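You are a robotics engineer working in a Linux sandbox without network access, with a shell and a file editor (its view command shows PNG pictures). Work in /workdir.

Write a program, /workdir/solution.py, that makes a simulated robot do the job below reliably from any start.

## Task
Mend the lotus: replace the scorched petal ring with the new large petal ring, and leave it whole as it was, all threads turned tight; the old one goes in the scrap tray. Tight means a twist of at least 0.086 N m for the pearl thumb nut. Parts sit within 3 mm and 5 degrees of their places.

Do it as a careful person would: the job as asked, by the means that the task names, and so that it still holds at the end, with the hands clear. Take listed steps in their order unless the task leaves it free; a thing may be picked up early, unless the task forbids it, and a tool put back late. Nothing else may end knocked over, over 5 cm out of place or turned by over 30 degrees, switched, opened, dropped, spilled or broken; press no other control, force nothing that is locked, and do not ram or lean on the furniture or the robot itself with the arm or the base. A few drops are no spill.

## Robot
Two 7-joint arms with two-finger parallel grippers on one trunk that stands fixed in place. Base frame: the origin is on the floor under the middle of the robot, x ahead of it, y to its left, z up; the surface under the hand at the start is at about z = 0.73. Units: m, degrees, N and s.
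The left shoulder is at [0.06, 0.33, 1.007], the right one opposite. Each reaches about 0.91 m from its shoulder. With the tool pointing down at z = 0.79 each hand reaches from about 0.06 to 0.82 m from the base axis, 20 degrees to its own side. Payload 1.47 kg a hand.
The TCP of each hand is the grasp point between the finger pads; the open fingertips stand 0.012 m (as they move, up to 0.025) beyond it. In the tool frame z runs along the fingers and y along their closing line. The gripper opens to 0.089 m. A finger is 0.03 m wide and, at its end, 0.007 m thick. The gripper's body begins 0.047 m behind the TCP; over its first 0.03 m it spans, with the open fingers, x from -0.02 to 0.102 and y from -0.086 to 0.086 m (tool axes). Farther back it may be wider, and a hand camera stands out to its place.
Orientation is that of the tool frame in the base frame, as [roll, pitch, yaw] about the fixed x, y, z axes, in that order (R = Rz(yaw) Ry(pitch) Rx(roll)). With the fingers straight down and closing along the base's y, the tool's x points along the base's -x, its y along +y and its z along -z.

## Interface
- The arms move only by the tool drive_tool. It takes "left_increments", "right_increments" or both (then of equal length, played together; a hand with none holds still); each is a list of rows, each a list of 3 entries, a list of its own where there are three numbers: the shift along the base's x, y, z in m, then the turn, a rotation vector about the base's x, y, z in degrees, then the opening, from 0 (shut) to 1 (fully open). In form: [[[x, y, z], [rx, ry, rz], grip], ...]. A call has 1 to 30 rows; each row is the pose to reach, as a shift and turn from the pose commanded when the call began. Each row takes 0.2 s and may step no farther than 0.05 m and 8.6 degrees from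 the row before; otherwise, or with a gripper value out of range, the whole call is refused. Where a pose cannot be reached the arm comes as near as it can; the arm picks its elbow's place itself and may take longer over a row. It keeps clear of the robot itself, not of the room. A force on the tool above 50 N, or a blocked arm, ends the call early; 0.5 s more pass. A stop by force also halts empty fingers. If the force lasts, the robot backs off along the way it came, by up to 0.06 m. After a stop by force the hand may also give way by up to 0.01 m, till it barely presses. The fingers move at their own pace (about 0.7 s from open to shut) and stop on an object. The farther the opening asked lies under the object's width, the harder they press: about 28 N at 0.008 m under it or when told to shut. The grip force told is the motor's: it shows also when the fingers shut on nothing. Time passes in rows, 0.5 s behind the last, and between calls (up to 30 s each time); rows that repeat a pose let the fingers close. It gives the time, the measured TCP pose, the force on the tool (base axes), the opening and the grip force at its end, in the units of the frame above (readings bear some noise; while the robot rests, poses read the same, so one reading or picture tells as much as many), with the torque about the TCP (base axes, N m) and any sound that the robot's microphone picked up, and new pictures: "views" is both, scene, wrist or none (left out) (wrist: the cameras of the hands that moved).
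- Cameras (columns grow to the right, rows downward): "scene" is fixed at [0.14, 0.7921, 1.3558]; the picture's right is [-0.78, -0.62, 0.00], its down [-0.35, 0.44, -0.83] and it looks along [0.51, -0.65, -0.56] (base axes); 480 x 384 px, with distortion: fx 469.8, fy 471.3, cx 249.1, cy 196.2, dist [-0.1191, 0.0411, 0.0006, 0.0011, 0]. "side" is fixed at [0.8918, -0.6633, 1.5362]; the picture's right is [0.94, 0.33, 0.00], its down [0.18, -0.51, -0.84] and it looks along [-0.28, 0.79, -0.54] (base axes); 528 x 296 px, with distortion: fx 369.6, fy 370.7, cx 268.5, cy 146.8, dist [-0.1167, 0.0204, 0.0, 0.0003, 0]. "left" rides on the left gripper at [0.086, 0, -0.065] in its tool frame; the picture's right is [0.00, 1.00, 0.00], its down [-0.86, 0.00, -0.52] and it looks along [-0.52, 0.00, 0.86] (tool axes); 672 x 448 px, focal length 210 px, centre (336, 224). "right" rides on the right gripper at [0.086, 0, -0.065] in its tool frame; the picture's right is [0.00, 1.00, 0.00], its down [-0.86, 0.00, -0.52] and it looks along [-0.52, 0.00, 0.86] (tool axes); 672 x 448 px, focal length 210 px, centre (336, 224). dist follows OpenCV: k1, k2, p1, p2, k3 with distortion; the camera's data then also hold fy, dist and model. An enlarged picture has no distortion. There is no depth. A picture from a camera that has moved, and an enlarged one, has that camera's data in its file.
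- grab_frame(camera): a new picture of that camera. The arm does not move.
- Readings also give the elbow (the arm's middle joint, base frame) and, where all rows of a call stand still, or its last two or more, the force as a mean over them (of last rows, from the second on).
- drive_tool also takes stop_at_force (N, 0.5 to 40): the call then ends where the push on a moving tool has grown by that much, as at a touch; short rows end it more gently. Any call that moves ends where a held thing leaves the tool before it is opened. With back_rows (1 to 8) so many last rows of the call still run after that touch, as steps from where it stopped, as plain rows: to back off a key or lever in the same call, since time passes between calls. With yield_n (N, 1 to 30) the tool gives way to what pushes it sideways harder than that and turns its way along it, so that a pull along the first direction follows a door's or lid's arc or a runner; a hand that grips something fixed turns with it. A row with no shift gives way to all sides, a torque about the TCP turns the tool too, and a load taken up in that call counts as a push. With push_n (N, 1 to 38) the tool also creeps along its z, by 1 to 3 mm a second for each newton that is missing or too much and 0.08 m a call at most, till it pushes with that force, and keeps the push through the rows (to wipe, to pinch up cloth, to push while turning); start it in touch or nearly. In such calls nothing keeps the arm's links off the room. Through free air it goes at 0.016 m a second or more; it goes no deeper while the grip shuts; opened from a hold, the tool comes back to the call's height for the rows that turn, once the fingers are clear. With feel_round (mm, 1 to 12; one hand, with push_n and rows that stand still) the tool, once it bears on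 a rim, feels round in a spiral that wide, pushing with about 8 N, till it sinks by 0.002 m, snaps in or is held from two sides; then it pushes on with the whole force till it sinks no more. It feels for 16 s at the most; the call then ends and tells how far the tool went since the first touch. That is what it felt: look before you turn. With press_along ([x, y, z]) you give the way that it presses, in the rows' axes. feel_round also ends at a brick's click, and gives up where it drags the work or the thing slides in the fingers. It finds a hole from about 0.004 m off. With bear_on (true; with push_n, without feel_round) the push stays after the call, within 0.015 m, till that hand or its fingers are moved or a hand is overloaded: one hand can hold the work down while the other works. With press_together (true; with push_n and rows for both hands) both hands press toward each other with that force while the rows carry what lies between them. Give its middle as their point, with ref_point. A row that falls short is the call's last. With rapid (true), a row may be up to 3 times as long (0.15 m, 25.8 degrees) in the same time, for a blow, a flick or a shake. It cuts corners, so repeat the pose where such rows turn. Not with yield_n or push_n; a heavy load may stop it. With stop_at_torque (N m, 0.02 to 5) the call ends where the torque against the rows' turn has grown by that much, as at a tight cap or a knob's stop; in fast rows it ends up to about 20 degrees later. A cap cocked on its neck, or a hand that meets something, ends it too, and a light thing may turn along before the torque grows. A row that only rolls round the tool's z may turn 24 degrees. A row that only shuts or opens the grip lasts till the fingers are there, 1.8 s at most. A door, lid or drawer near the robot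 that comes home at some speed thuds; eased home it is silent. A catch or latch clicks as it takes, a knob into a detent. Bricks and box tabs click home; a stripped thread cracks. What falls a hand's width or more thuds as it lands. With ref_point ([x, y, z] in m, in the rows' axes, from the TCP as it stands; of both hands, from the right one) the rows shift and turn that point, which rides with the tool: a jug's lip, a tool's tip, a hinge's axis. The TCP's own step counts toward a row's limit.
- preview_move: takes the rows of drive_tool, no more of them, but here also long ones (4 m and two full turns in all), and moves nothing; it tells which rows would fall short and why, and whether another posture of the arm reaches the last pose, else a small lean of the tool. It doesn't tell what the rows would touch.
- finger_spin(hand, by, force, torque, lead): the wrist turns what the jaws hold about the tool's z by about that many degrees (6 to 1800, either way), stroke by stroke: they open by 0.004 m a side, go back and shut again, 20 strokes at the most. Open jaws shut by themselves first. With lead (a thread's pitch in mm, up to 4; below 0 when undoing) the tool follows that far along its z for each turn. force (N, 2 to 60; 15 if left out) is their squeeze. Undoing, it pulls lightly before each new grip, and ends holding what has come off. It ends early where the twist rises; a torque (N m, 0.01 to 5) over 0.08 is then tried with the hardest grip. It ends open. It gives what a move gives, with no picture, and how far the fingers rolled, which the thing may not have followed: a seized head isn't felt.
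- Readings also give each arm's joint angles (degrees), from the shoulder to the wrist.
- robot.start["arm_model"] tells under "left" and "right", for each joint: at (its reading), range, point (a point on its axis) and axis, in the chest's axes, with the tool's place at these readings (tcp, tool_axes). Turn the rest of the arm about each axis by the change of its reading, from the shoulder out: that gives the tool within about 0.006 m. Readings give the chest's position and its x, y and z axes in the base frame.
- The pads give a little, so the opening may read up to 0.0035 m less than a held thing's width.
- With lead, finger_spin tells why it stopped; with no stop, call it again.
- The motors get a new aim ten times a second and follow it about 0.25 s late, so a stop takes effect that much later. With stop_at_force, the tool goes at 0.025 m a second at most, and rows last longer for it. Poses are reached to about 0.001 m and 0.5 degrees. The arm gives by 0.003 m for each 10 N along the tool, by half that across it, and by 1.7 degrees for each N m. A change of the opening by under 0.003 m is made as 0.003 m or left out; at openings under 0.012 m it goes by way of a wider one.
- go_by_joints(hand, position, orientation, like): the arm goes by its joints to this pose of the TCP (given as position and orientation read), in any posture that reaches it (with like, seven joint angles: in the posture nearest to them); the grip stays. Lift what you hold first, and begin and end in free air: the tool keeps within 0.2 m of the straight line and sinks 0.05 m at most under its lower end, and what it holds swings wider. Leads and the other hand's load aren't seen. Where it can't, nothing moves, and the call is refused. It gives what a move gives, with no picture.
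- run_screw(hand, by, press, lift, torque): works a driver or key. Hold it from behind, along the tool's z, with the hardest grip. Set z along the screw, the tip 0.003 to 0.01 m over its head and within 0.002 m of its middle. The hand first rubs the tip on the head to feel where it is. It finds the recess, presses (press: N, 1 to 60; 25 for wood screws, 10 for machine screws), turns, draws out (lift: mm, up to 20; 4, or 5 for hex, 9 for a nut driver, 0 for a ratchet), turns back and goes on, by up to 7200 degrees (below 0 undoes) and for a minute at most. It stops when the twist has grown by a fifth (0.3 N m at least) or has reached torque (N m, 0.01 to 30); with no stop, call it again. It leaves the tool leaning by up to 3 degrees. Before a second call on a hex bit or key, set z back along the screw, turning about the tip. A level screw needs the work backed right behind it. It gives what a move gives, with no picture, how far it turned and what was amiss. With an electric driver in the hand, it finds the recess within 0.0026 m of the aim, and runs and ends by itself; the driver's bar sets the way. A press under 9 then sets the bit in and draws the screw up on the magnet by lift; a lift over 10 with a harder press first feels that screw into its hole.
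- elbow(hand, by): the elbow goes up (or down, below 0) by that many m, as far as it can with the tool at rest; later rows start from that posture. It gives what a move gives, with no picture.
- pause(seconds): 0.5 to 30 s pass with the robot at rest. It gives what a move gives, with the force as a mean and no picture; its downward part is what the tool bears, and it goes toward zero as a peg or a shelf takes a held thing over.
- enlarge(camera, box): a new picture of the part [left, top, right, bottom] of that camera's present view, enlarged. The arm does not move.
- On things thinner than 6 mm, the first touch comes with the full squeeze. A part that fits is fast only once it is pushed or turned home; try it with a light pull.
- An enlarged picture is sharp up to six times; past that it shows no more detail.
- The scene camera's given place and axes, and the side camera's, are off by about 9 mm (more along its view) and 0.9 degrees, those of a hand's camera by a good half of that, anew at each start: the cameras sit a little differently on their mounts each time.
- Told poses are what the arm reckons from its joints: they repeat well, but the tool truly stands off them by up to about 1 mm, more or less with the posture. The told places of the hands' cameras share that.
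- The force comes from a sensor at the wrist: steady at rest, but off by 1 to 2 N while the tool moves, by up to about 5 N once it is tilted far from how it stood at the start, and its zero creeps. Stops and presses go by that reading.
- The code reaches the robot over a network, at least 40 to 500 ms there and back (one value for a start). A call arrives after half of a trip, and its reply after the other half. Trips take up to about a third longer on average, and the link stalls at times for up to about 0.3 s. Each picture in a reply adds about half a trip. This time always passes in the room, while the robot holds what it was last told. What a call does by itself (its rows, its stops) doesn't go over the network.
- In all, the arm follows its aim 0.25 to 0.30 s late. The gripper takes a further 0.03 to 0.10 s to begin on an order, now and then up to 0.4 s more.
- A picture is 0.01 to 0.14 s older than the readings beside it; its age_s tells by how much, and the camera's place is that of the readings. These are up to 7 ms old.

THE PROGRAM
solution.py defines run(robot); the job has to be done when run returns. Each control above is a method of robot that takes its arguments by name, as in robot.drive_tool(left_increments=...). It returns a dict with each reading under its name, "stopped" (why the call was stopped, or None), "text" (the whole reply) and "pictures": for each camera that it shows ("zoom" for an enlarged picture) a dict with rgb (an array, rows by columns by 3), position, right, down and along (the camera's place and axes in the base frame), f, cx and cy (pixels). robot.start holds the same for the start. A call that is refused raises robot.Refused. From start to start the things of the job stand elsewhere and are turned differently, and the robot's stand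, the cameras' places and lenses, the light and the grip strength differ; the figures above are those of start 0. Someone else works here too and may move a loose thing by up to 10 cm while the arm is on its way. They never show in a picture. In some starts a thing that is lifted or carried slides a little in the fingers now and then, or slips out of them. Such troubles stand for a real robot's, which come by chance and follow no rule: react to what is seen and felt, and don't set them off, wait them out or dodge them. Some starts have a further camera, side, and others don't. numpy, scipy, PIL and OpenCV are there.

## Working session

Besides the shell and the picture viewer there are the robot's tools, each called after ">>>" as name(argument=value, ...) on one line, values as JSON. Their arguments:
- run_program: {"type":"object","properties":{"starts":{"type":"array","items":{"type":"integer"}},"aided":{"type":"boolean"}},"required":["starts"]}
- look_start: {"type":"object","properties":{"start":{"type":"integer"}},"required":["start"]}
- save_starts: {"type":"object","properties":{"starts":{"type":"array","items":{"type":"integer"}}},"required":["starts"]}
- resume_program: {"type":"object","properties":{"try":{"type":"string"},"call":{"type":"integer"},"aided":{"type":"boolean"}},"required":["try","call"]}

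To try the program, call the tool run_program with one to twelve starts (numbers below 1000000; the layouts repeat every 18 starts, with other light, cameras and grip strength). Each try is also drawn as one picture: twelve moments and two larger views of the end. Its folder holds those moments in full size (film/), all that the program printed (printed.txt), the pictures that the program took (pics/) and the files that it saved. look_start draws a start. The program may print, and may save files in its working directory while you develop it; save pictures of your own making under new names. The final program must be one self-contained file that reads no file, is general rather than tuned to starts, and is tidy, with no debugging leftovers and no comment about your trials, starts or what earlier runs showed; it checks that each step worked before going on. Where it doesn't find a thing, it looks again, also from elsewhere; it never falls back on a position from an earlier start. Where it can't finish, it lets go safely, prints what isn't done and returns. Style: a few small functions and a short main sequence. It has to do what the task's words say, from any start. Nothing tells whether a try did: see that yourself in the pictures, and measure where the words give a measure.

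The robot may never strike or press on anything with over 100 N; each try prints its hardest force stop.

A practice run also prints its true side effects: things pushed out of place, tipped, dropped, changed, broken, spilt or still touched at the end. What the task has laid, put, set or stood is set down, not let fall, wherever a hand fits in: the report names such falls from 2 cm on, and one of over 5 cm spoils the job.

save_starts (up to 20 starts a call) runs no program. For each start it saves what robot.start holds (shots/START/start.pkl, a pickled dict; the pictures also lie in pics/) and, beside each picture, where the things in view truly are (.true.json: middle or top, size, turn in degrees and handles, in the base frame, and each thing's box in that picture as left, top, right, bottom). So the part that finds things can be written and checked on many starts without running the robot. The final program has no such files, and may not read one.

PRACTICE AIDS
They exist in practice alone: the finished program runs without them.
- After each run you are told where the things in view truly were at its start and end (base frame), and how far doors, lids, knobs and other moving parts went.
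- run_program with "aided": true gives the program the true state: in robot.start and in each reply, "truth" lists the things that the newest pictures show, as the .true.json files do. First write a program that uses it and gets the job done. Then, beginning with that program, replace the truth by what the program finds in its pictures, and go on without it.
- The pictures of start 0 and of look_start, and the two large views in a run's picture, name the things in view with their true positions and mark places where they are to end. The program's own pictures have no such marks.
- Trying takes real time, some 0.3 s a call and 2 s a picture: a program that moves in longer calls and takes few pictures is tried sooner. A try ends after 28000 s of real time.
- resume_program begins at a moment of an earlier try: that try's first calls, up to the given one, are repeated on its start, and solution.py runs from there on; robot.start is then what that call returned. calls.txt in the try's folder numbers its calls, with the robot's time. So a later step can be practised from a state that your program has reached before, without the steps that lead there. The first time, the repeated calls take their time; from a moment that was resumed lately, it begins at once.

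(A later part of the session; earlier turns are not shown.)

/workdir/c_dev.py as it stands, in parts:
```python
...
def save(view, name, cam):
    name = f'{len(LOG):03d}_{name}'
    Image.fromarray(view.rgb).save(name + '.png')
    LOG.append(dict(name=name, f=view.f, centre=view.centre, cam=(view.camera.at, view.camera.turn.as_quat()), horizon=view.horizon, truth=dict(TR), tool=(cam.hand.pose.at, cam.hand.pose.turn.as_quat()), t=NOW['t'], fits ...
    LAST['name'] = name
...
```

```bash
cd /workdir && ls runs/040_start82/pics | tail -24; tail -20 runs/040_start82/calls.txt
```

```text
408_zoom.json
408_zoom.png
410_left.json
410_left.png
411_zoom.json
411_zoom.png
413_left.json
413_left.png
417_zoom.json
417_zoom.png
424_zoom.json
424_zoom.png
477_zoom.json
477_zoom.png
480_zoom.json
480_zoom.png
482_left.json
482_left.png
483_zoom.json
483_zoom.png
485_left.json
485_left.png
486_zoom.json
486_zoom.png
419 699.4 s drive_tool
420 702.8 s drive_tool
421 704.1 s drive_tool
422 729.5 s finger_spin
423 730.7 s drive_tool
424 731.7 s drive_tool
425 733.0 s drive_tool
426 736.8 s drive_tool
427 736.9 s enlarge
428 738.4 s drive_tool
429 739.2 s drive_tool
430 739.3 s enlarge
431 751.2 s drive_tool
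432 751.3 s grab_frame
433 751.7 s enlarge
434 753.0 s drive_tool
435 753.1 s grab_frame
436 753.7 s enlarge
437 757.3 s drive_tool
438 759.2 s go_by_joints
```

```bash
cd /workdir && python - <<'E'
from PIL import Image, ImageDraw
import glob
W,H=420,280
sheet=Image.new('RGB',(4*W,3*H))
for k,s in enumerate(range(72,84)):
    z=sorted(glob.glob(f'runs/040_start{s}/pics/*_zoom.png'))
    im=Image.open(z[-3]).convert('RGB').resize((W,H))
    ImageDraw.Draw(im).text((4,4),str(s),fill='yellow')
    sheet.paste(im,(k%4*W,k//4*H))
sheet.save('/tmp/final_lotus_sheet.png')
E
```

```text
(no output)
```

View /tmp/final_lotus_sheet.png

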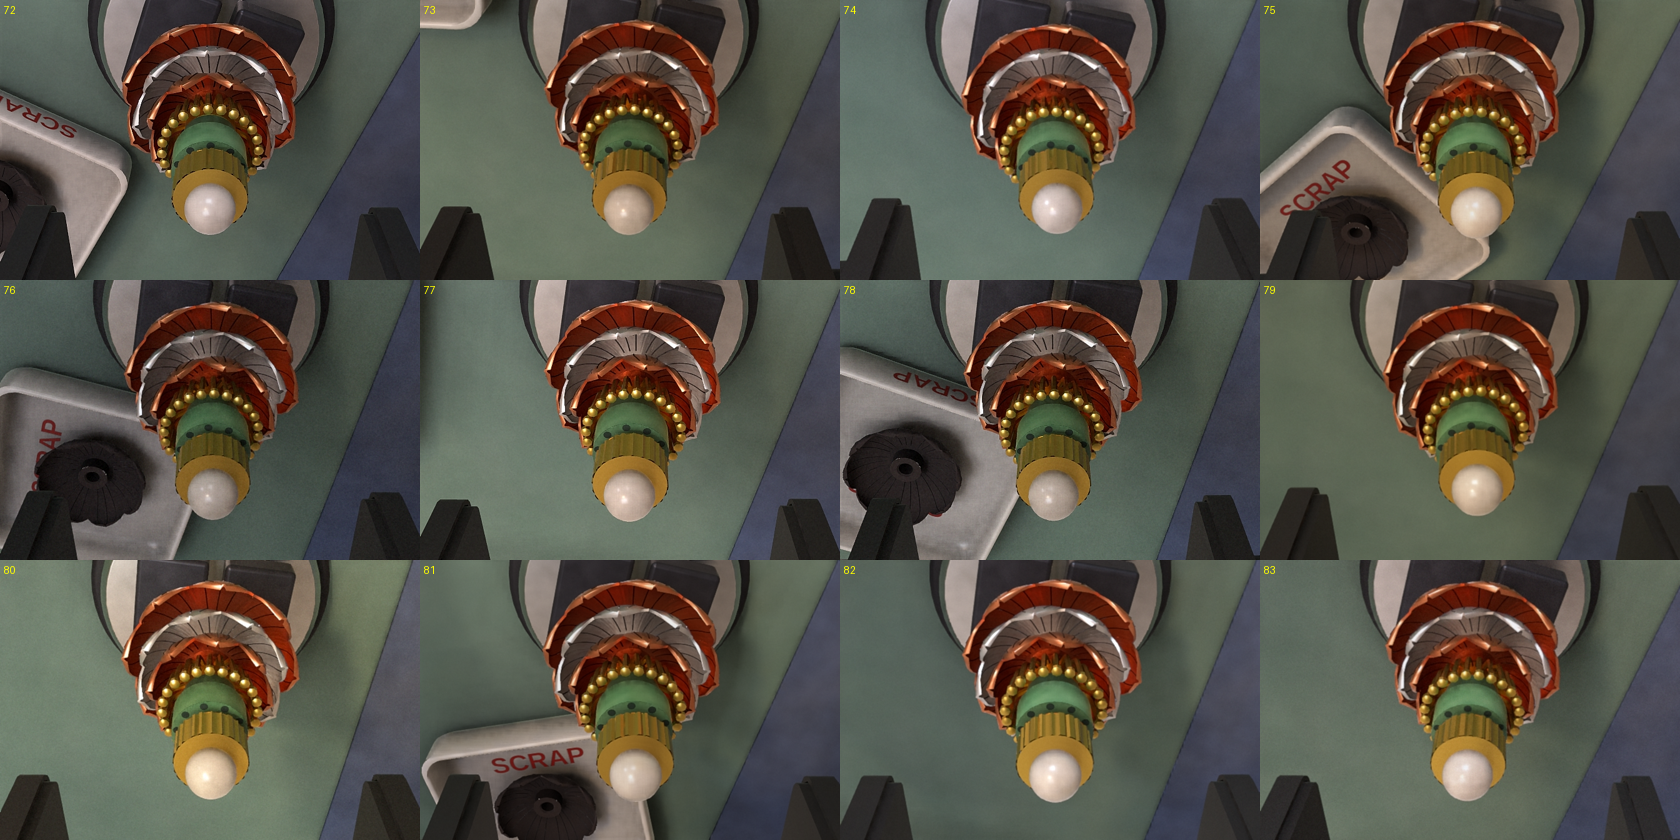

